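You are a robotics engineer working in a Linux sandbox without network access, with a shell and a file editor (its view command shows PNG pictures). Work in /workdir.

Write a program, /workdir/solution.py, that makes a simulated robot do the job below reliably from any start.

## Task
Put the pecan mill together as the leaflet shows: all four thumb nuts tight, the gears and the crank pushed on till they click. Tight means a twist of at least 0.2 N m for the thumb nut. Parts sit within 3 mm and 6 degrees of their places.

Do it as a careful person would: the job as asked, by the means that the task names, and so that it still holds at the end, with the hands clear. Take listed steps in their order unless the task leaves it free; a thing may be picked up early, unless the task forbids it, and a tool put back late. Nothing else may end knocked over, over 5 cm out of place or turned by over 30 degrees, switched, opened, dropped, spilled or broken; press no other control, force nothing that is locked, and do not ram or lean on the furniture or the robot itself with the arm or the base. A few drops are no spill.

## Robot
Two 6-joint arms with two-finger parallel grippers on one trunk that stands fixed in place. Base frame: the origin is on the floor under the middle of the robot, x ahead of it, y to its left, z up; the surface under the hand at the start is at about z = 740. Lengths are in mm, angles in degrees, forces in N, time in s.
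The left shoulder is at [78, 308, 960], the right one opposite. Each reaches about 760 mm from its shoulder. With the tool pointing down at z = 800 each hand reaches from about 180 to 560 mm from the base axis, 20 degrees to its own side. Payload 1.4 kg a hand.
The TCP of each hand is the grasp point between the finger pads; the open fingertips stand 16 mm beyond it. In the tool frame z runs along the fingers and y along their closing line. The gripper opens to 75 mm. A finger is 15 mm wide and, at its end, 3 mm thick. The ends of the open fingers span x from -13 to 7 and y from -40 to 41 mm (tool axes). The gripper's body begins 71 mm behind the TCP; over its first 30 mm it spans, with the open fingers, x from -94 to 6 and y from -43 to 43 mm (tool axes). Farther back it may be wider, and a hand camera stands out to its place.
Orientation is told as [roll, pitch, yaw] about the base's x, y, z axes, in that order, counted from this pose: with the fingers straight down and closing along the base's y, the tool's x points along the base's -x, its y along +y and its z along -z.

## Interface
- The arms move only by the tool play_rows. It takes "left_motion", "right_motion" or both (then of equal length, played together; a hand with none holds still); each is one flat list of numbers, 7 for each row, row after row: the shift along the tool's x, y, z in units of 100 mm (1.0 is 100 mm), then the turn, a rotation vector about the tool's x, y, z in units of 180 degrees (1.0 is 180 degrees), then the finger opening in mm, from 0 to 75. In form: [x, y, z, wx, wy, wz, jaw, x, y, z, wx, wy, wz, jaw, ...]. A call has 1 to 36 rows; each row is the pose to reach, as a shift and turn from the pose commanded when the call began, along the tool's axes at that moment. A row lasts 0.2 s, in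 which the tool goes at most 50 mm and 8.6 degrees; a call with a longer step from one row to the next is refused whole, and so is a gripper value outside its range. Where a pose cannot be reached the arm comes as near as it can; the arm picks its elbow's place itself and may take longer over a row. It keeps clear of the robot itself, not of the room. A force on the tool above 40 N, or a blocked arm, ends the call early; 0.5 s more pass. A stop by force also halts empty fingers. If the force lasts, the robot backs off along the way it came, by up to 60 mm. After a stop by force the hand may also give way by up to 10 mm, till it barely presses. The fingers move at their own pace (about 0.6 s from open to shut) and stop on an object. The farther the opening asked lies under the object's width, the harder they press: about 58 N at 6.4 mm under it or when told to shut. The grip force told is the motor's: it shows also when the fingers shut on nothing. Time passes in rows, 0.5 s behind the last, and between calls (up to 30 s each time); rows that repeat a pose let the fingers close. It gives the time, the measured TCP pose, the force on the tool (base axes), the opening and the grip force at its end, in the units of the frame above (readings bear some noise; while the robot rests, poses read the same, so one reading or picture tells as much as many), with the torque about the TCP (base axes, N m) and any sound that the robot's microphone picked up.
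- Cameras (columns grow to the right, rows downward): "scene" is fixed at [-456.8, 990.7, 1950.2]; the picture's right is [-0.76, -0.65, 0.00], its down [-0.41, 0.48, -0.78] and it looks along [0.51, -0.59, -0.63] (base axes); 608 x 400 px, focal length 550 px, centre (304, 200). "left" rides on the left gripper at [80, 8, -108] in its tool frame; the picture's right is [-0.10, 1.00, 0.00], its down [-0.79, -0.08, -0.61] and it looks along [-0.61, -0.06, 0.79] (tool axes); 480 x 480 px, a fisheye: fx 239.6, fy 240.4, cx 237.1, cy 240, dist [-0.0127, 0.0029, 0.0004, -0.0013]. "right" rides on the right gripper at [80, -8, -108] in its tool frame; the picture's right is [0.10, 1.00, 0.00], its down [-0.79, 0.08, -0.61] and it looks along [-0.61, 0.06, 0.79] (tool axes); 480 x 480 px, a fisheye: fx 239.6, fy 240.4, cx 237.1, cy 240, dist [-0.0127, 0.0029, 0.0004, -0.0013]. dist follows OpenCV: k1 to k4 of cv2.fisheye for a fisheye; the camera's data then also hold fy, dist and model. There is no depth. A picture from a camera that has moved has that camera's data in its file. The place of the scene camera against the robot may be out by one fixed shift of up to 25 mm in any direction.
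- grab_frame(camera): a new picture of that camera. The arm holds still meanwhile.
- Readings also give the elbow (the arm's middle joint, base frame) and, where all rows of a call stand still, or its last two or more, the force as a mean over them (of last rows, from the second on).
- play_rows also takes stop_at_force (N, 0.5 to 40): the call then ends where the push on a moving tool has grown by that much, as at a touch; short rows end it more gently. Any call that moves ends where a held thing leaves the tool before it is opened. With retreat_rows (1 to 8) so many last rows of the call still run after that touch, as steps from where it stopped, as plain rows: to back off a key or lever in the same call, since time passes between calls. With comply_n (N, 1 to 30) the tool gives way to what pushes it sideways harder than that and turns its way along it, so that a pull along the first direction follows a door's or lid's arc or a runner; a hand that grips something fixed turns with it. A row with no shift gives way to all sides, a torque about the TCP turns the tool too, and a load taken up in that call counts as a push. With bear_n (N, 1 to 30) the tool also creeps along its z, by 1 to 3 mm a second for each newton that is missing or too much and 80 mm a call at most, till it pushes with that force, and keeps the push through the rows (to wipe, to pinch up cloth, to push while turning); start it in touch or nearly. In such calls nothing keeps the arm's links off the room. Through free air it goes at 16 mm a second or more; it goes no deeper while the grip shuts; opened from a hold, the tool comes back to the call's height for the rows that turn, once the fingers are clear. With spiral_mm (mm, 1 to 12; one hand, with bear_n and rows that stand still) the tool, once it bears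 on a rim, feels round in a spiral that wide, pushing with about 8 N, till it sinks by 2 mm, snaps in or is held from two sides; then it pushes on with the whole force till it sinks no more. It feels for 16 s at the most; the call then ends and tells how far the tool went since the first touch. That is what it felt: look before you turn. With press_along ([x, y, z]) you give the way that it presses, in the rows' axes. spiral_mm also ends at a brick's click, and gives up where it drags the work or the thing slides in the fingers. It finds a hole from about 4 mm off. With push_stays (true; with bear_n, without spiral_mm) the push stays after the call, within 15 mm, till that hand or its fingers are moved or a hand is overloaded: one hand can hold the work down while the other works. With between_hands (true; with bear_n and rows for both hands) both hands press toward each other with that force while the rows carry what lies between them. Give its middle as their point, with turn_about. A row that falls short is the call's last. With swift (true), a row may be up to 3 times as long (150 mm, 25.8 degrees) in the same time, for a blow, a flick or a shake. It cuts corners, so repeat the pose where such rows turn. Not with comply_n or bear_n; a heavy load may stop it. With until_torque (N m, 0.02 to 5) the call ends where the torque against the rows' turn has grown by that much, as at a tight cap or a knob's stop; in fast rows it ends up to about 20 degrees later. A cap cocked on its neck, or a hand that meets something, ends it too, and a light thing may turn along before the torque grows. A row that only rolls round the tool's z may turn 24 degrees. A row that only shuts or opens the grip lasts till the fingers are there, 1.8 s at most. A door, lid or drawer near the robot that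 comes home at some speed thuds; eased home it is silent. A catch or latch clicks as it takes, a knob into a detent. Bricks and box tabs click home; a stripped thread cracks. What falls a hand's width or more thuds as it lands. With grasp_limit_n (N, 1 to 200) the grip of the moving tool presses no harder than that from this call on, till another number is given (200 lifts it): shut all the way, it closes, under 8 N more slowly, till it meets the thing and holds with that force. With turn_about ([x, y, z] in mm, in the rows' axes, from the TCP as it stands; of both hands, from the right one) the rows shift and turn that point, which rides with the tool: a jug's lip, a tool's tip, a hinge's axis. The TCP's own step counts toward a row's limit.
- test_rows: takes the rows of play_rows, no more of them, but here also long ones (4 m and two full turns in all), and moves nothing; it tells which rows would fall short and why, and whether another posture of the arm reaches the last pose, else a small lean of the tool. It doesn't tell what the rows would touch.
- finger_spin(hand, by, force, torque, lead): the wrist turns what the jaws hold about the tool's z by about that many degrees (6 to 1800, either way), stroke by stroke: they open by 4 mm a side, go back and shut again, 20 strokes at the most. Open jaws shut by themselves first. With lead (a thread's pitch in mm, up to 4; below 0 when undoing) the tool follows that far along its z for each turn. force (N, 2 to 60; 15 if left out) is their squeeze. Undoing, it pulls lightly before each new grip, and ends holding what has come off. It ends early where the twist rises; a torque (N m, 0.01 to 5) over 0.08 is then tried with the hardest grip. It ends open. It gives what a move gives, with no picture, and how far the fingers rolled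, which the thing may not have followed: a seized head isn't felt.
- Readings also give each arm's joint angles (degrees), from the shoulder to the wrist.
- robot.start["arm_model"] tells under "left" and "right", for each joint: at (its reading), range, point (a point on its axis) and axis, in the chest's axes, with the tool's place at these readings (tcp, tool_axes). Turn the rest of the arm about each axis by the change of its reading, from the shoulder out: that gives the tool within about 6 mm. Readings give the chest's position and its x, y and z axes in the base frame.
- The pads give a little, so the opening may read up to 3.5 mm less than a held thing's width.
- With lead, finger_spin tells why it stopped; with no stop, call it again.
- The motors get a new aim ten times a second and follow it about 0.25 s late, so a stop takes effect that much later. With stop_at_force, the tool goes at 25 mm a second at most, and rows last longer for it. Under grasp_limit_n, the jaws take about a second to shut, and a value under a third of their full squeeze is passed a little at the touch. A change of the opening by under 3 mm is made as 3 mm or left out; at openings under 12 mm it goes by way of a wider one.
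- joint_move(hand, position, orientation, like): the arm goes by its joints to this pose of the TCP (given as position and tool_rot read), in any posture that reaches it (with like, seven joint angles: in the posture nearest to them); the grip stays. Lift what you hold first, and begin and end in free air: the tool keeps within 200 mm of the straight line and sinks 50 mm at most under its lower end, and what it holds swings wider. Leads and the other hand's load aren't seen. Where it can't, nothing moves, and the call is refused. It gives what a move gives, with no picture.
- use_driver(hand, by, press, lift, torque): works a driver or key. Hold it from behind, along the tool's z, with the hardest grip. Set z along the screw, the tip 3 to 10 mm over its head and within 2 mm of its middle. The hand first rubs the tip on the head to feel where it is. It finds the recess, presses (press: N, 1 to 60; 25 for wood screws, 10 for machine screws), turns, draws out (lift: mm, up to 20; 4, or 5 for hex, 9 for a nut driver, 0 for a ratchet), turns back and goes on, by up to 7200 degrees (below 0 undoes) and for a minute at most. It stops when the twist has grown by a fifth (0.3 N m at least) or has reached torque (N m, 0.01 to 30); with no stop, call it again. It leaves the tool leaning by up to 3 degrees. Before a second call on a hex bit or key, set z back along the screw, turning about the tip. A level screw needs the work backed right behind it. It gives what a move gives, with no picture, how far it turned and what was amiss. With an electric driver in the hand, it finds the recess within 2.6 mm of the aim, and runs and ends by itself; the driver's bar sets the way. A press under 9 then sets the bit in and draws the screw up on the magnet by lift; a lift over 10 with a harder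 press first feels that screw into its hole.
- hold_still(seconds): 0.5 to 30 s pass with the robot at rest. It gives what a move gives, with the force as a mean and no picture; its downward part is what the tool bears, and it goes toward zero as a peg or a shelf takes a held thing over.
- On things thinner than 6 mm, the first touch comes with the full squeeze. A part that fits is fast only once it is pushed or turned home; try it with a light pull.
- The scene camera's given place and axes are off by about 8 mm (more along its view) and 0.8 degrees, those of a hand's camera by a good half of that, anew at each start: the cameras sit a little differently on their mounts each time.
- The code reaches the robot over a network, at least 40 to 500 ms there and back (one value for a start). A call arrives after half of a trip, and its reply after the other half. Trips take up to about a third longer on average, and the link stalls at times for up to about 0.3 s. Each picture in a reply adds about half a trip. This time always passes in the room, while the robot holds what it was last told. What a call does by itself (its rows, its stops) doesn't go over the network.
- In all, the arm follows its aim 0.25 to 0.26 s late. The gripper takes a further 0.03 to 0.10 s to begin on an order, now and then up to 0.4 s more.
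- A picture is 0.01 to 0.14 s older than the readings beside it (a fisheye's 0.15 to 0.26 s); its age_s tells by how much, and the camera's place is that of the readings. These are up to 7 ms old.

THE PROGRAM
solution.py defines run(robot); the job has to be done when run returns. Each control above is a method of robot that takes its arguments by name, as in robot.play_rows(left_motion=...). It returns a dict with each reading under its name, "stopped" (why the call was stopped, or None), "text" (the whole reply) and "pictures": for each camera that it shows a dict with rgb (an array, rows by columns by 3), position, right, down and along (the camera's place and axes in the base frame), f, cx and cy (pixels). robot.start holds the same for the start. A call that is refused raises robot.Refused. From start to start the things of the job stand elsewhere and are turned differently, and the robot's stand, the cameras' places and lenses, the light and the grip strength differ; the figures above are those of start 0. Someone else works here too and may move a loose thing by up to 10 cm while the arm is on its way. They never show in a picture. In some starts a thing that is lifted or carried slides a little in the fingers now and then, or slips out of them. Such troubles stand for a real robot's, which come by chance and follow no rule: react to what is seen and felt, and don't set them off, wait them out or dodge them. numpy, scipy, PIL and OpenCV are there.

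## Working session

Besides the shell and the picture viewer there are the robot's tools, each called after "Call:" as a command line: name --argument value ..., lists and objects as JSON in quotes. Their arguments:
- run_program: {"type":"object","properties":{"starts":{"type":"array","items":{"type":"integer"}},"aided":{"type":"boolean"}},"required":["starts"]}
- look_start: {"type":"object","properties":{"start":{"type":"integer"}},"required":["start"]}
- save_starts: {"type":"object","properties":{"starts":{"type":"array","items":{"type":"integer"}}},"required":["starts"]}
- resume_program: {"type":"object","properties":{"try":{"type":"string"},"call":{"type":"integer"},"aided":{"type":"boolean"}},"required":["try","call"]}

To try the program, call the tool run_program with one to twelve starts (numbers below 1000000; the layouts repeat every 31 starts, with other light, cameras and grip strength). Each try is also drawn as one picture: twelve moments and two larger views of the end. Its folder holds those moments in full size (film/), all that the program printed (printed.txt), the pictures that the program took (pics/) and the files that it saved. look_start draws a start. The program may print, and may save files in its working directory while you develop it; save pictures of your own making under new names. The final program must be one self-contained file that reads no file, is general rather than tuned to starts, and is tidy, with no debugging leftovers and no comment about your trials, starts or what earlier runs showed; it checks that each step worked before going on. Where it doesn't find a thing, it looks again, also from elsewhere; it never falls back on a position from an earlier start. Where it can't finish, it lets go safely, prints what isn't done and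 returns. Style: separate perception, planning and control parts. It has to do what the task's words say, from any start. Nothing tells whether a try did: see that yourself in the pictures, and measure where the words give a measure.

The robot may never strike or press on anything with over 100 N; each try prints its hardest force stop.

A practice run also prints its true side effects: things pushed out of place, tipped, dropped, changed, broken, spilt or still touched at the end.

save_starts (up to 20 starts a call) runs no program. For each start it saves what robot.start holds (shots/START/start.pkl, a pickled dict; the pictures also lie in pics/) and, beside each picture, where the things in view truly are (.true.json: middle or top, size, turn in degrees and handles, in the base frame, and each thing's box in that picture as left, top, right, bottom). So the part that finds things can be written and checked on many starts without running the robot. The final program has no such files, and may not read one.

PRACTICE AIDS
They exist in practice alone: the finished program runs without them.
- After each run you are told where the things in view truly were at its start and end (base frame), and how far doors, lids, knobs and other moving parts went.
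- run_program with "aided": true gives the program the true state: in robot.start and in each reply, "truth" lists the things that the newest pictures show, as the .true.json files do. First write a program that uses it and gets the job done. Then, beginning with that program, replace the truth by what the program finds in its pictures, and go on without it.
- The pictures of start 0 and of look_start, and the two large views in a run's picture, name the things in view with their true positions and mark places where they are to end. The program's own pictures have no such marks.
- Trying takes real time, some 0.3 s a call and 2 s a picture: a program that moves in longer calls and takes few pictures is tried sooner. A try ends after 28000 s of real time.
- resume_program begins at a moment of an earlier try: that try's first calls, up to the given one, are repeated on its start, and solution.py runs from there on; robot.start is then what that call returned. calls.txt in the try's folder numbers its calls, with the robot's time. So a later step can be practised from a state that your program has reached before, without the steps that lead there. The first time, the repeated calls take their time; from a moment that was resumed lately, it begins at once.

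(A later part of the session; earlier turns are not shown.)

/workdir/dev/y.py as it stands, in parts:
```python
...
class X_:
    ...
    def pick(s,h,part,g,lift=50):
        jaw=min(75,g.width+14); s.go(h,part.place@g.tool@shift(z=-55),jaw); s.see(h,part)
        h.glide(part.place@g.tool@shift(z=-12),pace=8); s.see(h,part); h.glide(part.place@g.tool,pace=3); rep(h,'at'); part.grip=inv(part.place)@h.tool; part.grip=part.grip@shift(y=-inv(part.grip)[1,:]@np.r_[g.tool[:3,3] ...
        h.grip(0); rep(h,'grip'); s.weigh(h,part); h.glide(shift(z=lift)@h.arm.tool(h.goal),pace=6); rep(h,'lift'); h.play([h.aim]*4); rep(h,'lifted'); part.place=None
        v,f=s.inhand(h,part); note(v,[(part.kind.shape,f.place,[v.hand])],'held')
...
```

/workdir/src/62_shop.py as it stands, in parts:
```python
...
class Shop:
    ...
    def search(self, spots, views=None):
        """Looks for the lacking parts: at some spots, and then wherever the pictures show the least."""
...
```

Call:
run_program --starts '[95,96,97,99,100,101,102,103,104,105]' --aided true

```text
start 95: the program ran to its end; ended at 1905 s after 733 calls; force stops 0; side effects: mill low1 is still touched; picture: runs/037_start95/film.png
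truly, at the start (base frame, mm): mill frame middle [400.0, 46.0, 824.0], turned -29.0 degrees; catch box middle [327.0, 228.0, 762.0], turned -76.0 degrees; white bearing middle [173.0, 321.0, 752.0], turned -68.0 degrees; blue bearing middle [343.0, 502.0, 757.0], turned 9.0 degrees; white bearing middle [204.0, 468.0, 752.0], turned 25.0 degrees; blue bearing middle [545.0, 416.0, 757.0], turned -87.0 degrees; black roller middle [557.0, 313.0, 769.0], turned -120.0 degrees; silver roller middle [516.0, 258.0, 769.0], turned -120.0 degrees; hopper middle [335.0, -174.0, 770.0], turned -97.0 degrees; finger guard middle [307.0, -453.0, 762.0], turned 123.0 degrees; hopper lid middle [483.0, -433.0, 758.0], turned -41.0 degrees; black gear middle [242.0, -328.0, 750.0], turned -174.0 degrees; brass gear middle [342.0, -334.0, 750.0], turned -103.0 degrees; crank middle [190.0, 116.0, 751.0], turned 133.0 degrees; thumb nut middle [226.0, -171.0, 748.0], turned -165.0 degrees; thumb nut middle [243.0, -19.0, 748.0], turned -143.0 degrees
truly, at the end (base frame, mm): mill frame middle [458.0, 82.0, 824.0], turned -72.0 degrees; catch box middle [441.0, 76.0, 770.0], turned -72.0 degrees; white bearing middle [173.0, 321.0, 752.0], turned -68.0 degrees; blue bearing middle [338.0, 501.0, 757.0], turned 8.0 degrees; white bearing middle [414.0, 69.0, 903.0], turned 109.0 degrees; silver roller middle [516.0, 258.0, 769.0], turned -120.0 degrees; hopper middle [335.0, -174.0, 770.0], turned -97.0 degrees; finger guard middle [307.0, -453.0, 762.0], turned 123.0 degrees; hopper lid middle [483.0, -433.0, 758.0], turned -41.0 degrees; black gear middle [242.0, -328.0, 750.0], turned -174.0 degrees; brass gear middle [342.0, -334.0, 750.0], turned -103.0 degrees; crank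 middle [190.0, 116.0, 751.0], turned 133.0 degrees; thumb nut middle [226.0, -171.0, 748.0], turned -165.0 degrees; thumb nut middle [243.0, -19.0, 748.0], turned -143.0 degrees; thumb nut middle [218.0, -254.0, 748.0], turned 134.0 degrees; thumb nut middle [489.0, -289.0, 748.0], turned -40.0 degrees
DEVSTOP

start 96: the program ran to its end; ended at 1101 s after 406 calls; force stops 0; side effects: mill low1 is still touched; picture: runs/037_start96/film.png
truly, at the start (base frame, mm): mill frame middle [455.0, 20.0, 824.0], turned -90.0 degrees; catch box middle [343.0, 209.0, 762.0], turned -95.0 degrees; white bearing middle [229.0, 214.0, 752.0], turned -78.0 degrees; blue bearing middle [273.0, 50.0, 757.0], turned -44.0 degrees; white bearing middle [311.0, 116.0, 752.0], turned 179.0 degrees; blue bearing middle [605.0, -31.0, 757.0], turned -165.0 degrees; black roller middle [621.0, 207.0, 769.0], turned -83.0 degrees; silver roller middle [620.0, 139.0, 769.0], turned -83.0 degrees; hopper middle [484.0, -216.0, 770.0], turned -84.0 degrees; finger guard middle [349.0, -438.0, 762.0], turned 10.0 degrees; hopper lid middle [478.0, -435.0, 758.0], turned -168.0 degrees; black gear middle [283.0, -219.0, 750.0], turned -43.0 degrees; brass gear middle [341.0, -343.0, 750.0], turned -104.0 degrees; crank middle [326.0, -54.0, 751.0], turned 123.0 degrees; thumb nut middle [582.0, -133.0, 748.0], turned 173.0 degrees; thumb nut middle [384.0, -182.0, 748.0], turned 93.0 degrees
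truly, at the end (base frame, mm): mill frame middle [454.0, 63.0, 824.0], turned -121.0 degrees; catch box middle [439.0, 74.0, 770.0], turned -121.0 degrees; white bearing middle [229.0, 214.0, 752.0], turned -78.0 degrees; blue bearing middle [273.0, 50.0, 757.0], turned -44.0 degrees; white bearing middle [497.0, 38.0, 921.0], turned 59.0 degrees; blue bearing middle [605.0, -31.0, 757.0], turned -165.0 degrees; black roller middle [497.0, 249.0, 758.0], turned -82.0 degrees; silver roller middle [588.0, 302.0, 758.0], turned -101.0 degrees; hopper middle [484.0, -216.0, 770.0], turned -84.0 degrees; finger guard middle [349.0, -438.0, 762.0], turned 10.0 degrees; hopper lid middle [478.0, -435.0, 758.0], turned -168.0 degrees; black gear middle [283.0, -219.0, 750.0], turned -43.0 degrees; brass gear middle [341.0, -343.0, 750.0], turned -104.0 degrees; crank middle [322.0, -52.0, 751.0], turned 129.0 degrees; thumb nut middle [582.0, -133.0, 748.0], turned 173.0 degrees; thumb nut middle [384.0, -182.0, 748.0], turned 93.0 degrees
Traceback (most recent call last):
  File "solution.py", line 2879, in run
    try: _run(robot)
         ~~~~^^^^^^^
  File "solution.py", line 2791, in run

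start 97: the program ran to its end; ended at 1732 s after 779 calls; force stops 0; side effects: none; picture: runs/037_start97/film.png
truly, at the start (base frame, mm): mill frame middle [531.0, -6.0, 824.0], turned 175.0 degrees; catch box middle [346.0, 169.0, 762.0], turned -73.0 degrees; white bearing middle [469.0, 161.0, 752.0], turned -22.0 degrees; blue bearing middle [354.0, 72.0, 757.0], turned 170.0 degrees; white bearing middle [358.0, -1.0, 752.0], turned 45.0 degrees; blue bearing middle [389.0, 383.0, 757.0], turned 111.0 degrees; black roller middle [649.0, 268.0, 769.0], turned -107.0 degrees; silver roller middle [621.0, 205.0, 769.0], turned -107.0 degrees; hopper middle [578.0, -195.0, 770.0], turned -90.0 degrees; finger guard middle [316.0, -379.0, 762.0], turned -57.0 degrees; hopper lid middle [540.0, -357.0, 758.0], turned 30.0 degrees; black gear middle [322.0, -153.0, 750.0], turned -13.0 degrees; brass gear middle [376.0, -304.0, 750.0], turned 21.0 degrees; crank middle [260.0, -264.0, 751.0], turned -68.0 degrees; thumb nut middle [421.0, -438.0, 748.0], turned -7.0 degrees; thumb nut middle [453.0, -179.0, 748.0], turned 64.0 degrees
truly, at the end (base frame, mm): mill frame middle [332.0, -45.0, 824.0], turned 146.0 degrees; catch box middle [342.0, -29.0, 770.0], turned 146.0 degrees; white bearing middle [500.0, 180.0, 752.0], turned -22.0 degrees; blue bearing middle [479.0, 112.0, 757.0], turned 158.0 degrees; white bearing middle [304.0, -86.0, 842.0], turned -35.0 degrees; black roller middle [649.0, 268.0, 769.0], turned -107.0 degrees; silver roller middle [621.0, 205.0, 769.0], turned -107.0 degrees; hopper middle [578.0, -195.0, 770.0], turned -90.0 degrees; finger guard middle [316.0, -379.0, 762.0], turned -57.0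 degrees; hopper lid middle [540.0, -357.0, 758.0], turned 30.0 degrees; black gear middle [322.0, -153.0, 750.0], turned -13.0 degrees; brass gear middle [376.0, -304.0, 750.0], turned 21.0 degrees; crank middle [260.0, -264.0, 751.0], turned -68.0 degrees; thumb nut middle [421.0, -438.0, 748.0], turned -7.0 degrees; thumb nut middle [453.0, -179.0, 748.0], turned 64.0 degrees; thumb nut middle [377.0, -228.0, 748.0], turned -46.0 degrees
The mill is put together.

start 99: the program ran to its end; ended at 1903 s after 831 calls; force stops 0; side effects: mill idle gear on the floor; mill crank on the floor; mill frame is still touched; mill nut3 is still touched; picture: runs/037_start99/film.png
truly, at the start (base frame, mm): mill frame middle [667.0, 28.0, 824.0], turned 178.0 degrees; catch box middle [517.0, 179.0, 762.0], turned -118.0 degrees; white bearing middle [720.0, 346.0, 752.0], turned -11.0 degrees; blue bearing middle [489.0, 260.0, 757.0], turned 178.0 degrees; white bearing middle [405.0, 72.0, 752.0], turned -52.0 degrees; blue bearing middle [539.0, 435.0, 757.0], turned 144.0 degrees; black roller middle [746.0, 253.0, 769.0], turned -82.0 degrees; silver roller middle [746.0, 184.0, 769.0], turned -82.0 degrees; hopper middle [673.0, -228.0, 770.0], turned -79.0 degrees; finger guard middle [532.0, -464.0, 762.0], turned 73.0 degrees; hopper lid middle [634.0, -415.0, 758.0], turned 157.0 degrees; black gear middle [432.0, -89.0, 750.0], turned -88.0 degrees; brass gear middle [519.0, -135.0, 750.0], turned -169.0 degrees; crank middle [424.0, -226.0, 751.0], turned -53.0 degrees; thumb nut middle [563.0, -205.0, 748.0], turned 87.0 degrees; thumb nut middle [492.0, -330.0, 748.0], turned -113.0 degrees
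truly, at the end (base frame, mm): mill frame middle [271.0, -420.0, 812.0], turned 17.0 degrees; catch box middle [285.0, -438.0, 759.0], turned 17.0 degrees; white bearing middle [720.0, 346.0, 752.0], turned -11.0 degrees; blue bearing middle [489.0, 260.0, 757.0], turned 178.0 degrees; white bearing middle [253.0, -373.0, 827.0], turned -163.0 degrees; blue bearing middle [539.0, 435.0, 757.0], turned 144.0 degrees; black roller middle [746.0, 253.0, 769.0], turned -82.0 degrees; silver roller middle [746.0, 184.0, 769.0], turned -82.0 degrees; hopper middle [673.0, -228.0, 770.0], turned -79.0 degrees; finger guard middle [532.0, -464.0, 762.0], turned 73.0 degrees; hopper lid middle [634.0, -415.0, 758.0], turned 157.0 degrees; brass gear middle [583.0, -184.0, 750.0], turned -141.0 degrees; thumb nut middle [197.0, -479.0, 884.0], turned 172.0 degrees; thumb nut middle [347.0, -503.0, 751.0], turned 7.0 degrees; thumb nut middle [524.0, -332.0, 749.0], turned 169.0 degrees; end cap middle [460.0, 623.0, 757.0], turned -90.0 degrees
DEVSTOP

start 100: the program ran to its end; ended at 1905 s after 824 calls; force stops 0; side effects: mill rack was pushed out of place; mill nut2 is still touched; picture: runs/037_start100/film.png
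truly, at the start (base frame, mm): mill frame middle [440.0, 85.0, 824.0], turned -179.0 degrees; catch box middle [496.0, 269.0, 762.0], turned -96.0 degrees; white bearing middle [332.0, 424.0, 752.0], turned -93.0 degrees; blue bearing middle [412.0, 519.0, 757.0], turned 144.0 degrees; white bearing middle [310.0, 104.0, 752.0], turned 85.0 degrees; blue bearing middle [378.0, 246.0, 757.0], turned -26.0 degrees; black roller middle [714.0, 317.0, 769.0], turned -120.0 degrees; silver roller middle [672.0, 263.0, 769.0], turned -120.0 degrees; hopper middle [585.0, -86.0, 770.0], turned 163.0 degrees; finger guard middle [365.0, -312.0, 762.0], turned 53.0 degrees; hopper lid middle [526.0, -362.0, 758.0], turned -97.0 degrees; black gear middle [465.0, -219.0, 750.0], turned 65.0 degrees; brass gear middle [406.0, -108.0, 750.0], turned 50.0 degrees; crank middle [345.0, -211.0, 751.0], turned -2.0 degrees; thumb nut middle [661.0, 155.0, 748.0], turned -141.0 degrees; thumb nut middle [635.0, -339.0, 748.0], turned -139.0 degrees
truly, at the end (base frame, mm): mill frame middle [463.0, 338.0, 838.0], turned 123.0 degrees; catch box middle [480.0, 349.0, 784.0], turned 123.0 degrees; white bearing middle [423.0, 312.0, 856.0], turned 123.0 degrees; blue bearing middle [412.0, 519.0, 757.0], turned 144.0 degrees; white bearing middle [456.0, -43.0, 752.0], turned -138.0 degrees; blue bearing middle [349.0, -40.0, 757.0], turned -58.0 degrees; black roller middle [714.0, 317.0, 769.0], turned -120.0 degrees; silver roller middle [672.0, 263.0, 769.0], turned -120.0 degrees; hopper middle [585.0, -86.0, 770.0], turned 163.0 degrees; finger guard middle [365.0, -312.0, 762.0], turned 53.0 degrees; hopper lid middle [526.0, -362.0, 758.0], turned -97.0 degrees; black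 gear middle [465.0, -219.0, 750.0], turned 65.0 degrees; brass gear middle [406.0, -108.0, 750.0], turned 50.0 degrees; crank middle [345.0, -211.0, 751.0], turned -2.0 degrees; thumb nut middle [503.0, 216.0, 748.0], turned 4.0 degrees; thumb nut middle [635.0, -339.0, 748.0], turned -139.0 degrees
DEVSTOP

start 101: the program ran to its end; ended at 1910 s after 673 calls; force stops 0; side effects: mill nut0 is still touched; picture: runs/037_start101/film.png
truly, at the start (base frame, mm): mill frame middle [640.0, 110.0, 824.0], turned -81.0 degrees; catch box middle [413.0, 304.0, 762.0], turned 86.0 degrees; white bearing middle [629.0, 448.0, 752.0], turned -75.0 degrees; blue bearing middle [545.0, 326.0, 757.0], turned -178.0 degrees; white bearing middle [480.0, 415.0, 758.0], turned -90.0 degrees; blue bearing middle [488.0, 515.0, 757.0], turned 75.0 degrees; black roller middle [694.0, 358.0, 769.0], turned -84.0 degrees; silver roller middle [692.0, 290.0, 769.0], turned -84.0 degrees; hopper middle [634.0, -132.0, 770.0], turned -87.0 degrees; finger guard middle [418.0, -316.0, 762.0], turned 59.0 degrees; hopper lid middle [672.0, -342.0, 758.0], turned 20.0 degrees; black gear middle [437.0, 217.0, 750.0], turned -69.0 degrees; brass gear middle [488.0, 127.0, 750.0], turned 18.0 degrees; crank middle [392.0, 24.0, 751.0], turned 6.0 degrees; thumb nut middle [361.0, 216.0, 748.0], turned -10.0 degrees; thumb nut middle [429.0, -240.0, 748.0], turned 108.0 degrees
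truly, at the end (base frame, mm): mill frame middle [443.0, 135.0, 830.0], turned -67.0 degrees; catch box middle [425.0, 130.0, 775.0], turned -67.0 degrees; white bearing middle [629.0, 448.0, 752.0], turned -75.0 degrees; blue bearing middle [545.0, 326.0, 757.0], turned -178.0 degrees; white bearing middle [488.0, 152.0, 847.0], turned 113.0 degrees; blue bearing middle [488.0, 515.0, 757.0], turned 75.0 degrees; black roller middle [694.0, 358.0, 769.0], turned -84.0 degrees; silver roller middle [692.0, 290.0, 769.0], turned -84.0 degrees; hopper middle [634.0, -132.0, 770.0], turned -87.0 degrees; finger guard middle [418.0, -316.0, 762.0], turned 59.0 degrees; hopper lid middle [672.0, -342.0, 758.0], turned 20.0 degrees; black gear middle [433.0, 255.0, 750.0], turned -78.0 degrees; brass gear middle [411.0, -100.0, 750.0], turned 33.0 degrees; crank middle [479.0, -103.0, 751.0], turned -14.0 degrees; thumb nut middle [461.0, 227.0, 921.0], turned -59.0 degrees; thumb nut middle [429.0, -240.0, 748.0], turned 108.0 degrees
DEVSTOP

start 102: the program ran to its end; ended at 1352 s after 489 calls; force stops 0; side effects: none; picture: runs/037_start102/film.png
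truly, at the start (base frame, mm): mill frame middle [534.0, 10.0, 824.0], turned -1.0 degrees; catch box middle [417.0, 168.0, 762.0], turned 94.0 degrees; white bearing middle [530.0, 144.0, 752.0], turned 87.0 degrees; blue bearing middle [551.0, 428.0, 757.0], turned -46.0 degrees; white bearing middle [394.0, 66.0, 752.0], turned -95.0 degrees; blue bearing middle [465.0, 453.0, 757.0], turned 28.0 degrees; black roller middle [684.0, 270.0, 769.0], turned -83.0 degrees; silver roller middle [684.0, 201.0, 769.0], turned -83.0 degrees; hopper middle [594.0, -173.0, 770.0], turned -90.0 degrees; finger guard middle [446.0, -385.0, 762.0], turned -40.0 degrees; hopper lid middle [447.0, -152.0, 758.0], turned -122.0 degrees; black gear middle [456.0, -270.0, 750.0], turned -40.0 degrees; brass gear middle [317.0, 17.0, 750.0], turned 171.0 degrees; crank middle [564.0, -458.0, 751.0], turned 25.0 degrees; thumb nut middle [686.0, 124.0, 748.0], turned -95.0 degrees; thumb nut middle [388.0, -31.0, 748.0], turned 143.0 degrees
truly, at the end (base frame, mm): mill frame middle [465.0, -117.0, 824.0], turned -93.0 degrees; catch box middle [395.0, -108.0, 770.0], turned -100.0 degrees; white bearing middle [453.0, 310.0, 759.0], turned 132.0 degrees; blue bearing middle [551.0, 428.0, 757.0], turned -46.0 degrees; white bearing middle [514.0, 30.0, 745.0], turned -179.0 degrees; blue bearing middle [465.0, 453.0, 757.0], turned 28.0 degrees; black roller middle [684.0, 270.0, 769.0], turned -83.0 degrees; silver roller middle [684.0, 201.0, 769.0], turned -83.0 degrees; hopper middle [668.0, -193.0, 770.0], turned -102.0 degrees; finger guard middle [446.0, -385.0, 762.0], turned -40.0 degrees; hopper lid middle [529.0, -283.0, 758.0], turned 179.0 degrees; black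 gear middle [456.0, -270.0, 750.0], turned -40.0 degrees; brass gear middle [317.0, 17.0, 750.0], turned 171.0 degrees; crank middle [564.0, -458.0, 751.0], turned 25.0 degrees; thumb nut middle [686.0, 124.0, 748.0], turned -95.0 degrees; thumb nut middle [342.0, -27.0, 748.0], turned 110.0 degrees
Giving up: no hand can bring the white bearing to its place. Not done: white; nut.

start 103: the program ran to its end; ended at 1904 s after 825 calls; force stops 0; side effects: mill nut2 is still touched; picture: runs/037_start103/film.png
truly, at the start (base frame, mm): mill frame middle [515.0, 170.0, 824.0], turned 11.0 degrees; catch box middle [403.0, 360.0, 762.0], turned 80.0 degrees; white bearing middle [552.0, 438.0, 752.0], turned -6.0 degrees; blue bearing middle [335.0, 221.0, 757.0], turned 47.0 degrees; white bearing middle [275.0, 442.0, 752.0], turned -92.0 degrees; blue bearing middle [542.0, 584.0, 757.0], turned 95.0 degrees; black roller middle [677.0, 420.0, 769.0], turned -104.0 degrees; silver roller middle [652.0, 356.0, 769.0], turned -104.0 degrees; hopper middle [560.0, -74.0, 770.0], turned 98.0 degrees; finger guard middle [304.0, -325.0, 762.0], turned 62.0 degrees; hopper lid middle [529.0, -281.0, 758.0], turned -45.0 degrees; black gear middle [333.0, -87.0, 750.0], turned 30.0 degrees; brass gear middle [282.0, -158.0, 750.0], turned -146.0 degrees; crank middle [445.0, 13.0, 751.0], turned -174.0 degrees; thumb nut middle [354.0, 78.0, 748.0], turned 87.0 degrees; thumb nut middle [405.0, -169.0, 748.0], turned 164.0 degrees
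truly, at the end (base frame, mm): mill frame middle [436.0, 182.0, 824.0], turned 43.0 degrees; catch box middle [449.0, 170.0, 770.0], turned 43.0 degrees; white bearing middle [552.0, 438.0, 752.0], turned -6.0 degrees; blue bearing middle [335.0, 221.0, 757.0], turned 47.0 degrees; white bearing middle [403.0, 219.0, 842.0], turned -137.0 degrees; blue bearing middle [542.0, 584.0, 757.0], turned 95.0 degrees; black roller middle [677.0, 420.0, 769.0], turned -104.0 degrees; silver roller middle [652.0, 356.0, 769.0], turned -104.0 degrees; hopper middle [560.0, -74.0, 770.0], turned 98.0 degrees; finger guard middle [304.0, -325.0, 762.0], turned 62.0 degrees; hopper lid middle [529.0, -281.0, 758.0], turned -45.0 degrees; black gear middle [333.0, -87.0, 750.0], turned 30.0 degrees; brass gear middle [282.0, -158.0, 750.0], turned -146.0 degrees; crank middle [445.0, 13.0, 751.0], turned -174.0 degrees; thumb nut middle [354.0, 78.0, 748.0], turned 87.0 degrees; thumb nut middle [405.0, -169.0, 748.0], turned 164.0 degrees
DEVSTOP

start 104: the program ran to its end; ended at 1728 s after 605 calls; force stops 4, the hardest at 48 N; side effects: mill idle gear on the floor; mill guard on the floor; mill lid on the floor; mill nut1 is still touched; picture: runs/037_start104/film.png
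truly, at the start (base frame, mm): mill frame middle [526.0, -18.0, 824.0], turned -75.0 degrees; catch box middle [307.0, 139.0, 762.0], turned -13.0 degrees; white bearing middle [403.0, -24.0, 752.0], turned 85.0 degrees; blue bearing middle [320.0, -53.0, 757.0], turned 100.0 degrees; white bearing middle [394.0, 78.0, 752.0], turned -93.0 degrees; blue bearing middle [401.0, 354.0, 757.0], turned -29.0 degrees; black roller middle [605.0, 248.0, 769.0], turned -94.0 degrees; silver roller middle [591.0, 181.0, 769.0], turned -94.0 degrees; hopper middle [596.0, -261.0, 770.0], turned -88.0 degrees; finger guard middle [325.0, -311.0, 762.0], turned -79.0 degrees; hopper lid middle [433.0, -278.0, 758.0], turned -153.0 degrees; black gear middle [444.0, -186.0, 750.0], turned -96.0 degrees; brass gear middle [389.0, -576.0, 750.0], turned -52.0 degrees; crank middle [295.0, -227.0, 751.0], turned -35.0 degrees; thumb nut middle [333.0, -151.0, 748.0], turned -120.0 degrees; thumb nut middle [515.0, -525.0, 748.0], turned 38.0 degrees
truly, at the end (base frame, mm): mill frame middle [323.0, -420.0, 824.0], turned 157.0 degrees; catch box middle [330.0, -404.0, 770.0], turned 157.0 degrees; white bearing middle [463.0, 148.0, 752.0], turned -158.0 degrees; blue bearing middle [313.0, -90.0, 757.0], turned -38.0 degrees; white bearing middle [304.0, -466.0, 842.0], turned 157.0 degrees; blue bearing middle [401.0, 354.0, 757.0], turned -29.0 degrees; silver roller middle [591.0, 181.0, 769.0], turned -94.0 degrees; hopper middle [646.0, -283.0, 770.0], turned -96.0 degrees; hopper lid middle [492.0, -65.0, 18.0], turned -98.0 degrees; black gear middle [121.0, -540.0, 14.0], turned 126.0 degrees; brass gear middle [389.0, -576.0, 750.0], turned -52.0 degrees; crank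 middle [295.0, -227.0, 751.0], turned -35.0 degrees; thumb nut middle [333.0, -151.0, 748.0], turned -120.0 degrees; thumb nut middle [236.0, -436.0, 909.0], turned 127.0 degrees; thumb nut middle [249.0, -555.0, 748.0], turned 74.0 degrees; thumb nut middle [378.0, -540.0, 748.0], turned -28.0 degrees
Giving up: the mill's frame is not to be found. Not done: nut.
DEVSTOP

start 105: the program ran to its end; ended at 1909 s after 708 calls; force stops 0; side effects: mill low0 is still touched; picture: runs/037_start105/film.png
truly, at the start (base frame, mm): mill frame middle [521.0, 165.0, 824.0], turned -161.0 degrees; catch box middle [399.0, 365.0, 762.0], turned -85.0 degrees; white bearing middle [416.0, 578.0, 752.0], turned -86.0 degrees; blue bearing middle [471.0, 286.0, 757.0], turned 1.0 degrees; white bearing middle [679.0, 502.0, 752.0], turned -26.0 degrees; blue bearing middle [295.0, 383.0, 757.0], turned -81.0 degrees; black roller middle [615.0, 395.0, 769.0], turned -65.0 degrees; silver roller middle [636.0, 329.0, 769.0], turned -65.0 degrees; hopper middle [515.0, -88.0, 770.0], turned -84.0 degrees; finger guard middle [528.0, -245.0, 762.0], turned 3.0 degrees; hopper lid middle [395.0, -303.0, 758.0], turned -137.0 degrees; black gear middle [349.0, 10.0, 750.0], turned -165.0 degrees; brass gear middle [293.0, 280.0, 750.0], turned -154.0 degrees; crank middle [328.0, -148.0, 763.0], turned -85.0 degrees; thumb nut middle [411.0, -19.0, 748.0], turned 85.0 degrees; thumb nut middle [646.0, 18.0, 748.0], turned 30.0 degrees
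truly, at the end (base frame, mm): mill frame middle [463.0, 136.0, 824.0], turned -90.0 degrees; catch box middle [445.0, 136.0, 770.0], turned -90.0 degrees; white bearing middle [513.0, 131.0, 902.0], turned 90.0 degrees; blue bearing middle [471.0, 286.0, 757.0], turned 1.0 degrees; white bearing middle [679.0, 502.0, 752.0], turned -26.0 degrees; blue bearing middle [295.0, 383.0, 757.0], turned -81.0 degrees; black roller middle [615.0, 395.0, 769.0], turned -65.0 degrees; silver roller middle [636.0, 329.0, 769.0], turned -65.0 degrees; hopper middle [515.0, -88.0, 770.0], turned -84.0 degrees; finger guard middle [528.0, -245.0, 762.0], turned 3.0 degrees; hopper lid middle [395.0, -303.0, 758.0], turned -137.0 degrees; black gear middle [349.0, 10.0, 750.0], turned -165.0 degrees; brass gear middle [293.0, 280.0, 750.0], turned -154.0 degrees; crank middle [328.0, -148.0, 763.0], turned -85.0 degrees; thumb nut middle [411.0, -19.0, 748.0], turned 85.0 degrees; thumb nut middle [646.0, 18.0, 748.0], turned 30.0 degrees
DEVSTOP
```

```bash
cd /workdir; grep -h TRIAL runs/037*/log.txt | awk '{k=$3" "$4; n[k]++; ok[k]+=$5; m[k" "$6" "$5]++} END{for(k in n) print k,n[k],ok[k]," seeks0/1/2/3:",m[k" 0 1"],m[k" 1 1"],m[k" 2 1"],m[k" 3 1"]}' | sort; for s in 95 96 97 99 100 101 103 104 105; do echo == $s; grep "TRIAL white" runs/037_start$s/log.txt | cut -c19-175 | head -5; done
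```

```text
thumb A 19 18  seeks0/1/2/3: 2 15 1 
thumb B 21 16  seeks0/1/2/3: 8 6 2 
thumb C 21 16  seeks0/1/2/3: 6 10  
thumb D 20 17  seeks0/1/2/3: 7 9  1
white A 44 22  seeks0/1/2/3: 12 7 2 1
white B 44 21  seeks0/1/2/3: 13 7 1 
white C 42 17  seeks0/1/2/3: 11 6  
white D 40 21  seeks0/1/2/3: 15 5 1 
== 95
A 0 3 tilt 21 off [-0.0 0.0 -0.0] est [0.3 0.1 -0.2 -0.1] true [7.5 1.1 -2.8 0.0 2.0] ray [-111.3 4.6 92.1] [61.0 60.2 s60.0 59.9 s60.1 60.4 s61.0 60.9] w 9.
B 0 3 tilt 21 off [-2.1 -1.4 -0.8] est [-2.3 -1.1 -2.7 -0.6] true [6.6 -1.8 -5.8 -1.0 3.0] ray [-110.2 7.0 94.2] [61.9 s59.6 61.0 s59.4 60.9 s60.3 60.5] w 9.
C 0 3 tilt 21 off [-1.8 2.2 -0.5] est [-1.9 3.8 3.9 -0.4] true [7.8 2.0 1.2 -1.0 3.0] ray [-109.6 4.4 87.6] [67.5 62.2 61.2 s59.4 60.4 s59.2 60.5 s60.6 60.5]
D 0 3 tilt 19 off [-0.8 1.7 -1.5] est [-0.4 1.0 -1.5 -1.5] true [7.5 1.1 -4.8 -2.0 2.0] ray [-109.7 8.0 95.9] [62.0 61.0 s59.9 60.6 s59.8 60.0 s60.8 59.9] w 
B 0 3 tilt 18 off [0.0 -0.0 -0.0] est [-1.1 1.0 -2.3 0.2] true [4.1 0.8 -3.8 0.0 2.0] ray [-108.3 4.0 101.2] [61.5 60.9 s60.1 60.6 s60.1 61.0 s60.8 60.7] w 9
== 96
A 0 3 tilt 32 off [0.0 -0.0 0.0] est [-0.0 -0.1 1.7 0.2] true [-7.4 1.2 -0.8 -1.0 2.0] ray [122.5 6.9 63.3] [63.9 61.5 s62.1 61.3 s60.9 60.6 s60.8 61.1] w 9.
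B 0 3 tilt 31 off [0.2 -1.4 -0.1] est [0.7 -1.4 1.3 -0.6] true [-8.9 -2.0 -2.8 -1.0 2.0] ray [120.5 6.4 64.9] [63.2 62.8 s61.9 62.6 s61.3 62.1 s61.1 61.8] w 
C 0 3 tilt 31 off [1.6 1.6 -0.3] est [1.4 1.8 -2.2 -0.2] true [-6.7 4.0 -4.8 -1.0 2.0] ray [120.1 5.3 68.1] [63.2 s61.7 61.7 s60.9 61.8 s60.9 61.6] w 9.1
A 0 3 tilt 31 off [0.0 -0.0 0.0] est [-2.4 2.4 7.1 -0.7] true [-11.9 0.9 4.2 -2.0 4.0] ray [122.4 3.9 59.1] [65.4 65.5 s61.9 61.7 s60.8 60.9 s61.6 61.4] w 9.
B 0 3 tilt 31 off [0.2 -1.4 -0.1] est [-0.4 1.8 2.7 -0.0] true [-10.0 -0.3 0.2 -1.0 3.0] ray [120.0 4.3 63.4] [69.4 s66.5 61.9 60.9 s59.3 61.1 s60.2 60.7] w 
== 97
A 1 0 tilt 20 off [-0.0 0.0 -0.0] est [0.4 0.9 0.4 -0.3] true [0.4 1.1 1.2 1.0 0.0] ray [117.6 3.8 77.1] [61.2 53.2 45.6] w 9.2
B 0 3 tilt 21 off [-2.9 -1.2 0.8] est [-3.0 -2.3 -0.2 0.7] true [-3.5 -1.1 0.2 1.0 0.0] ray [116.4 5.1 91.2] [60.3 59.8 s60.7 60.6 s59.5 59.6 s59.6 59.6] w 9
C 1 1 tilt 20 off [-2.6 -0.8 1.1] est [-3.7 -0.3 2.2 1.0] true [-3.6 0.9 3.2 2.0 0.0] ray [119.8 5.2 71.6] [64.7 58.8 56.1 s41.8 40.6] w 9.2
D 0 3 tilt 19 off [2.6 2.4 0.9] est [2.1 2.1 1.1 1.0] true [2.4 2.2 2.2 2.0 0.0] ray [119.2 8.1 92.8] [59.9 59.3 s59.6 58.9 s59.2 59.2 s59.2 59.1] w 9.2
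B 1 0 tilt 20 off [-0.0 -0.0 0.0] est [-1.8 1.5 4.4 -0.5] true [-0.0 1.9 5.2 0.0 0.0] ray [119.3 1.2 79.6] [66.0 60.6 56.4 49.8] w 9.2
== 99
A 1 1 tilt 29 off [0.0 0.0 -0.0] est [-0.2 -1.0 0.6 0.0] true [2.0 2.0 -0.8 0.0 1.0] ray [-118.5 4.9 50.1] [60.8 58.9 s50.3 42.2] w 9.2
B 1 2 tilt 28 off [-1.5 1.7 -0.7] est [-2.9 1.7 -2.4 -0.9] true [1.0 3.0 -2.8 -1.0 0.0] ray [-118.0 5.2 42.0] [61.1 60.7 s58.5 60.4 s38.9 29.3] w 9.2
C 0 3 tilt 30 off [2.0 -2.1 0.1] est [1.1 -1.9 -0.3 0.2] true [8.0 -0.0 -1.8 0.0 1.0] ray [-115.3 4.1 67.4] [61.4 61.8 s59.2 60.8 s59.3 60.5 s60.3 60.6] w 9.
D 0 3 tilt 28 off [-2.9 -0.1 0.8] est [-3.4 1.1 2.1 0.9] true [-2.0 3.0 2.2 1.0 1.0] ray [-118.4 1.6 69.9] [62.9 61.2 s59.1 60.7 s59.2 60.7 s59.6 60.3] w 9.2
B 1 0 tilt 29 off [-0.0 -0.0 0.0] est [-0.3 -0.3 -0.7 0.1] true [-0.0 2.0 -0.8 0.0 0.0] ray [-119.2 5.1 54.9] [60.3 51.3 43.6] w 9.2
== 100
A 1 0 tilt 20 off [-0.0 0.0 -0.0] est [1.0 0.3 1.8 0.1] true [2.2 0.0 2.2 0.0 1.0] ray [116.2 -14.4 83.7] [63.3 56.0 49.8] w 9.2
B 1 1 tilt 20 off [-2.2 -2.7 -1.4] est [-1.3 -2.5 1.3 -1.2] true [-0.8 -2.0 2.2 -1.0 1.0] ray [116.4 -14.6 78.4] [63.2 59.2 59.3 s48.9 43.4] w 9.2
C 0 3 tilt 20 off [1.3 -1.8 -0.2] est [1.8 -2.5 0.9 -0.5] true [4.2 0.1 2.2 0.0 0.0] ray [118.3 -13.6 93.3] [62.6 58.6 s57.9 58.5 s58.1 58.3 s58.1 57.9] w 9.
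D 1 0 tilt 20 off [-2.8 2.3 -0.1] est [-0.9 0.6 -1.4 -0.3] true [-0.8 -0.0 0.2 0.0 1.0] ray [117.9 -13.0 81.7] [59.8 53.9 45.7] w 9.2
B 1 0 tilt 20 off [-0.0 -0.0 0.0] est [1.6 1.2 -0.3 -0.2] true [1.7 0.0 0.2 0.0 1.0] ray [116.9 -14.7 84.3] [58.6 49.9] w 9.2
== 101
A 0 3 tilt 22 off [-0.0 0.0 -0.0] est [-0.1 0.7 1.0 -0.0] true [2.1 -0.7 1.2 0.0 1.0] ray [-110.5 5.6 84.8] [60.2 59.6 s58.6 58.5 s58.9 58.8 s59.6 58.9] w 9.
B 0 3 tilt 22 off [0.1 -0.2 -0.9] est [1.7 -0.7 1.7 -1.4] true [4.0 -1.3 2.2 -1.0 1.0] ray [-112.2 8.4 84.9] [63.5 59.8 s58.0 59.1 s58.1 59.0 s59.2 59.5] w 9
C 1 1 tilt 20 off [0.7 1.9 -0.7] est [0.4 2.1 -1.6 -0.5] true [2.9 2.1 -0.8 0.0 1.0] ray [-111.2 4.8 60.1] [60.7 60.3 s38.1 28.4] w 9.2
D 1 1 tilt 20 off [-0.5 2.0 -0.5] est [-0.8 3.5 -0.4 -0.2] true [2.0 2.4 -0.8 0.0 1.0] ray [-111.7 4.0 70.0] [61.6 61.0 s49.4 39.3] w 9.2
B 1 0 tilt 21 off [-0.0 -0.0 0.0] est [-1.5 0.6 -0.9 -0.0] true [1.7 -1.1 -0.8 0.0 1.0] ray [-110.8 3.9 73.7] [59.2 51.4 43.6] w 9.2
== 103
A 1 0 tilt 20 off [-0.0 0.0 0.0] est [-1.5 -0.0 -0.5 0.0] true [-0.9 -0.6 -1.8 0.0 0.0] ray [-109.0 7.1 77.4] [59.4 50.9 42.8] w 9.4
B 1 1 tilt 19 off [0.6 -2.7 1.3] est [-0.8 -2.7 0.0 1.3] true [0.6 -3.4 -0.8 1.0 1.0] ray [-109.7 6.8 77.1] [62.4 61.7 s51.4 42.6] w 9.4
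C 0 3 tilt 20 off [-0.2 2.9 -0.9] est [-0.6 2.9 0.4 -0.7] true [1.8 2.3 0.2 -1.0 1.0] ray [-108.7 7.1 91.8] [61.0 60.4 s59.6 60.1 s60.2 60.4 s60.1 59.4] w 9.
D 1 1 tilt 19 off [1.4 2.3 0.4] est [1.1 2.1 1.4 0.2] true [2.5 1.6 1.2 0.0 1.0] ray [-110.9 5.8 83.3] [62.9 60.6 s55.0 49.2] w 9.4
B 1 0 tilt 19 off [-0.0 -0.0 -0.0] est [0.2 0.8 -0.6 -0.1] true [1.4 0.4 -0.8 0.0 1.0] ray [-111.8 5.6 78.1] [59.7 51.4 43.3] w 9.4
== 104
A 0 3 tilt 33 off [-0.0 -0.0 -0.0] est [-0.9 0.8 1.7 0.2] true [-5.7 -1.1 2.2 1.0 2.0] ray [122.1 7.8 55.8] [61.5 57.5 s57.5 57.5 s58.1 57.2 s58.2 57.5] w 9.
B 0 3 tilt 33 off [2.7 0.1 -0.7] est [2.6 -0.5 -3.2 -0.7] true [-3.0 0.6 -4.8 -1.0 2.0] ray [118.4 4.8 59.3] [60.5 58.7 s57.1 58.3 s57.0 58.5 s57.6 57.8] w 9
C 1 1 tilt 31 off [0.8 -1.7 0.1] est [-0.6 -1.2 2.0 0.2] true [-3.8 -0.6 2.2 0.0 3.0] ray [124.4 5.4 29.6] [63.9 59.7 58.1 s33.2 28.5] w 9.4
D 0 3 tilt 33 off [-0.2 0.7 -1.1] est [0.4 0.5 -3.6 -0.9] true [-4.7 -0.9 -5.8 -1.0 2.0] ray [118.5 5.8 62.4] [60.1 58.7 s58.7 57.9 s58.4 58.3 s59.1 59.3] w 
B 0 3 tilt 33 off [-0.0 -0.0 0.0] est [0.4 -1.6 -5.9 0.0] true [-2.2 0.5 -7.8 0.0 1.0] ray [118.7 8.7 64.8] [59.5 s59.9 59.1 s58.6 59.1 s58.4 59.0] w 9.4
== 105
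A 0 3 tilt 34 off [0.0 -0.0 0.0] est [-0.4 -1.1 -1.0 0.1] true [5.0 -0.0 -5.8 1.0 7.0] ray [-120.7 6.0 60.8] [60.7 59.5 s60.2 59.9 s60.1 59.9 s60.2 60.7] w 9
B 0 3 tilt 33 off [-2.0 2.2 0.4] est [-4.2 3.4 1.3 0.1] true [2.0 4.0 -2.8 1.0 7.0] ray [-122.4 3.7 67.9] [70.0 s68.2 69.2 s67.9 68.6 s68.2 69.0] w 9.1
C 0 3 tilt 34 off [0.3 2.9 1.5] est [0.4 3.2 2.0 1.7] true [8.0 4.0 -2.8 2.0 7.0] ray [-120.4 1.7 57.4] [63.9 61.8 s60.4 61.1 s60.7 61.4 s61.5 61.5] w 9.1
D 0 3 tilt 35 off [-2.9 -0.6 -0.9] est [-3.1 1.3 0.9 -1.0] true [2.0 2.0 -3.8 0.0 8.0] ray [-121.2 5.4 55.0] [60.8 59.7 s58.8 59.2 s59.0 58.9 s59.2 58.8] w 9
B 1 1 tilt 31 off [-0.0 0.0 0.0] est [0.7 -0.8 0.8 -0.0] true [4.0 2.0 -3.8 1.0 7.0] ray [-125.3 5.2 51.1] [61.6 60.8 s49.6 48.0] w 9.1
```

```bash
cd /workdir; for s in 95 96 105 104; do sed -n '/STEP 4/,/TRIAL/p' runs/037_start$s/log.txt | tail -12 | grep -v "^ *[0-9]* STEP" | cut -c1-110; done; cat > dev/pick.py <<'EOF'
import sys,glob,re,cv2,numpy as np
# pick.py out cols crop(x0,y0,x1,y1|-) scale run:time[:k] ...
out,cols,crop,sc=sys.argv[1],int(sys.argv[2]),sys.argv[3],float(sys.argv[4]); ims=[]
for a in sys.argv[5:]:
    r,t,*k=a.split(':'); fs=sorted(glob.glob(f'/workdir/runs/{r}/n*.jpg')); d=[abs(int(re.search(r'n(\d+)_',f.split('/')[-1]).group(1))-int(t)) for f in fs]
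    c=[f for f,x in zip(fs,d) if x==min(d)]; im=cv2.imread(c[int(k[0]) if k else -1]); head=im[:34,:480].copy()
    if crop!='-': x0,y0,x1,y1=map(int,crop.split(',')); im=im[y0:y1,x0:x1].copy(); w=min(480,im.shape[1]); im[:34,:w]=head[:,:w]
    ims.append(cv2.resize(im,None,fx=sc,fy=sc,interpolation=cv2.INTER_AREA))
while len(ims)%cols: ims.append(ims[0]*0)
cv2.imwrite(out,np.vstack([np.hstack(ims[i:i+cols]) for i in range(0,len(ims),cols)]),[1,85])
EOF
```

```text
  484   held 0.89  [1.4 0.3 -1.0 -1.3 -0.2 -1.7] w 9.2
  489   down [-0.9 0.4 0.5 0.1 0.5 -0.1]
  494 take white bearing [352.0 228.0 740.0] 1 cost 2.3 jaw 24 z [0.1 -0.3 -0.9]
  501   see white bearing 1.18 [0.9 4.4 5.1 1.1 -0.7 -0.6]
  503   see white bearing 1.41 [2.2 -0.3 1.2 0.8 -1.0 0.2]
  506   shut [-1.3 1.5 0.2 -0.1 -0.1 0.1] w 9.2
  508   held 0.85  [3.2 -0.4 -7.0 -1.4 2.1 -0.3] w 9.2
  515   held 0.86  [-0.1 -0.6 -1.5 -1.4 -0.0 -0.5] w 9.2
  515   mill left 0.63 [-4.4 -4.3 -2.2 -0.5 -0.2 0.1]
  521   held 0.85  [-0.0 -0.6 -1.5 -1.3 0.1 -0.5] w 9.2
  521   mill left 0.58 [0.5 1.7 -0.2 -0.2 -0.5 0.2]
  553 TRIAL white A 0 3 tilt 21 off [-0.0 0.0 -0.0] est [0.3 0.1 -0.2 -0.1] true [7.5 1.1 -2.8 0.0 2.0] ray [-
  726 take white bearing [352.0 -108.0 740.0] -1 cost 5.0 jaw 24 z [-0.1 0.5 -0.9]
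  734   see white bearing 1.47 [-4.8 4.8 0.7 -1.1 0.3 0.5]
  736   see white bearing 1.33 [4.9 1.2 3.7 -1.0 -1.0 0.7]
  740   shut [1.5 1.1 0.8 -0.3 0.1 -0.0] w 9.1
  742   held 0.72  [-1.4 0.7 1.9 2.0 -0.7 0.1] w 9.1
  749   held 0.76  [-0.5 0.7 1.0 1.7 -0.3 0.1] w 9.1
  749   mill right 0.72 [0.4 1.2 0.9 -0.4 0.1 -1.2]
  757   held 0.75  [-0.0 0.7 0.4 1.3 -0.3 0.1] w 9.1
  757   mill right 0.73 [1.3 3.1 1.1 -0.4 0.3 -1.4]
  790 TRIAL white A 0 3 tilt 32 off [0.0 -0.0 0.0] est [-0.0 -0.1 1.7 0.2] true [-7.4 1.2 -0.8 -1.0 2.0] ray [
  373 take white bearing [439.0 571.0 738.0] 1 cost 3.7 jaw 24 z [-0.0 0.5 -0.9]
  385   see white bearing 1.42 [-1.9 1.7 3.9 -0.9 -0.4 -0.2]
  387   see white bearing 1.22 [4.6 0.2 -2.1 -0.1 -0.5 0.2]
  391   shut [0.0 0.0 -0.1 -0.1 0.1 0.3] w 9.5
  393   held 0.65  [2.4 1.2 -3.0 -2.7 1.0 0.8] w 9.5
  403   held 0.72  [-0.9 -0.6 3.5 -1.3 -2.6 0.3] w 9.1
  403   mill left 0.61 [1.9 0.3 0.1 -0.2 -0.5 -0.2]
  409   held 0.77  [-1.1 -0.5 3.8 -1.1 -2.8 0.1] w 9.1
  409   mill left 0.62 [0.2 1.0 -0.0 -0.1 -0.4 0.0]
  442 TRIAL white A 0 3 tilt 34 off [0.0 -0.0 0.0] est [-0.4 -1.1 -1.0 0.1] true [5.0 -0.0 -5.8 1.0 7.0] ray [
  455 take white bearing [388.0 66.0 739.0] -1 cost 3.0 jaw 24 z [0.0 0.5 -0.9]
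  481   see white bearing 1.42 [0.0 2.1 2.7 0.4 -0.3 0.1]
  484   see white bearing 1.37 [1.0 0.5 -0.3 0.1 -0.2 -0.0]
  489   shut [1.3 3.4 1.0 -0.4 -0.0 0.2] w 9.4
  491   held 0.66  [0.1 0.4 -2.9 -0.5 0.5 -0.5] w 9.4
  502   held 0.74  [-2.4 0.5 1.4 0.7 -1.3 -0.0] w 9.4
  502   mill right 0.65 [-2.7 1.4 0.3 -0.1 0.1 0.2]
  512   held 0.72  [-2.4 0.4 1.3 0.5 -1.5 -0.1] w 9.4
  512   mill right 0.68 [-1.4 1.9 1.3 -0.2 0.0 0.1]
  548 TRIAL white A 0 3 tilt 33 off [-0.0 -0.0 -0.0] est [-0.9 0.8 1.7 0.2] true [-5.7 -1.1 2.2 1.0 2.0] ray [
```

```bash
cd /workdir; python3 dev/pick.py v/a.jpg 3 200,150,760,710 0.85 037_start95:503 037_start96:736 037_start105:387 037_start95:521 037_start96:757 037_start105:409
```

```text
(no output)
```

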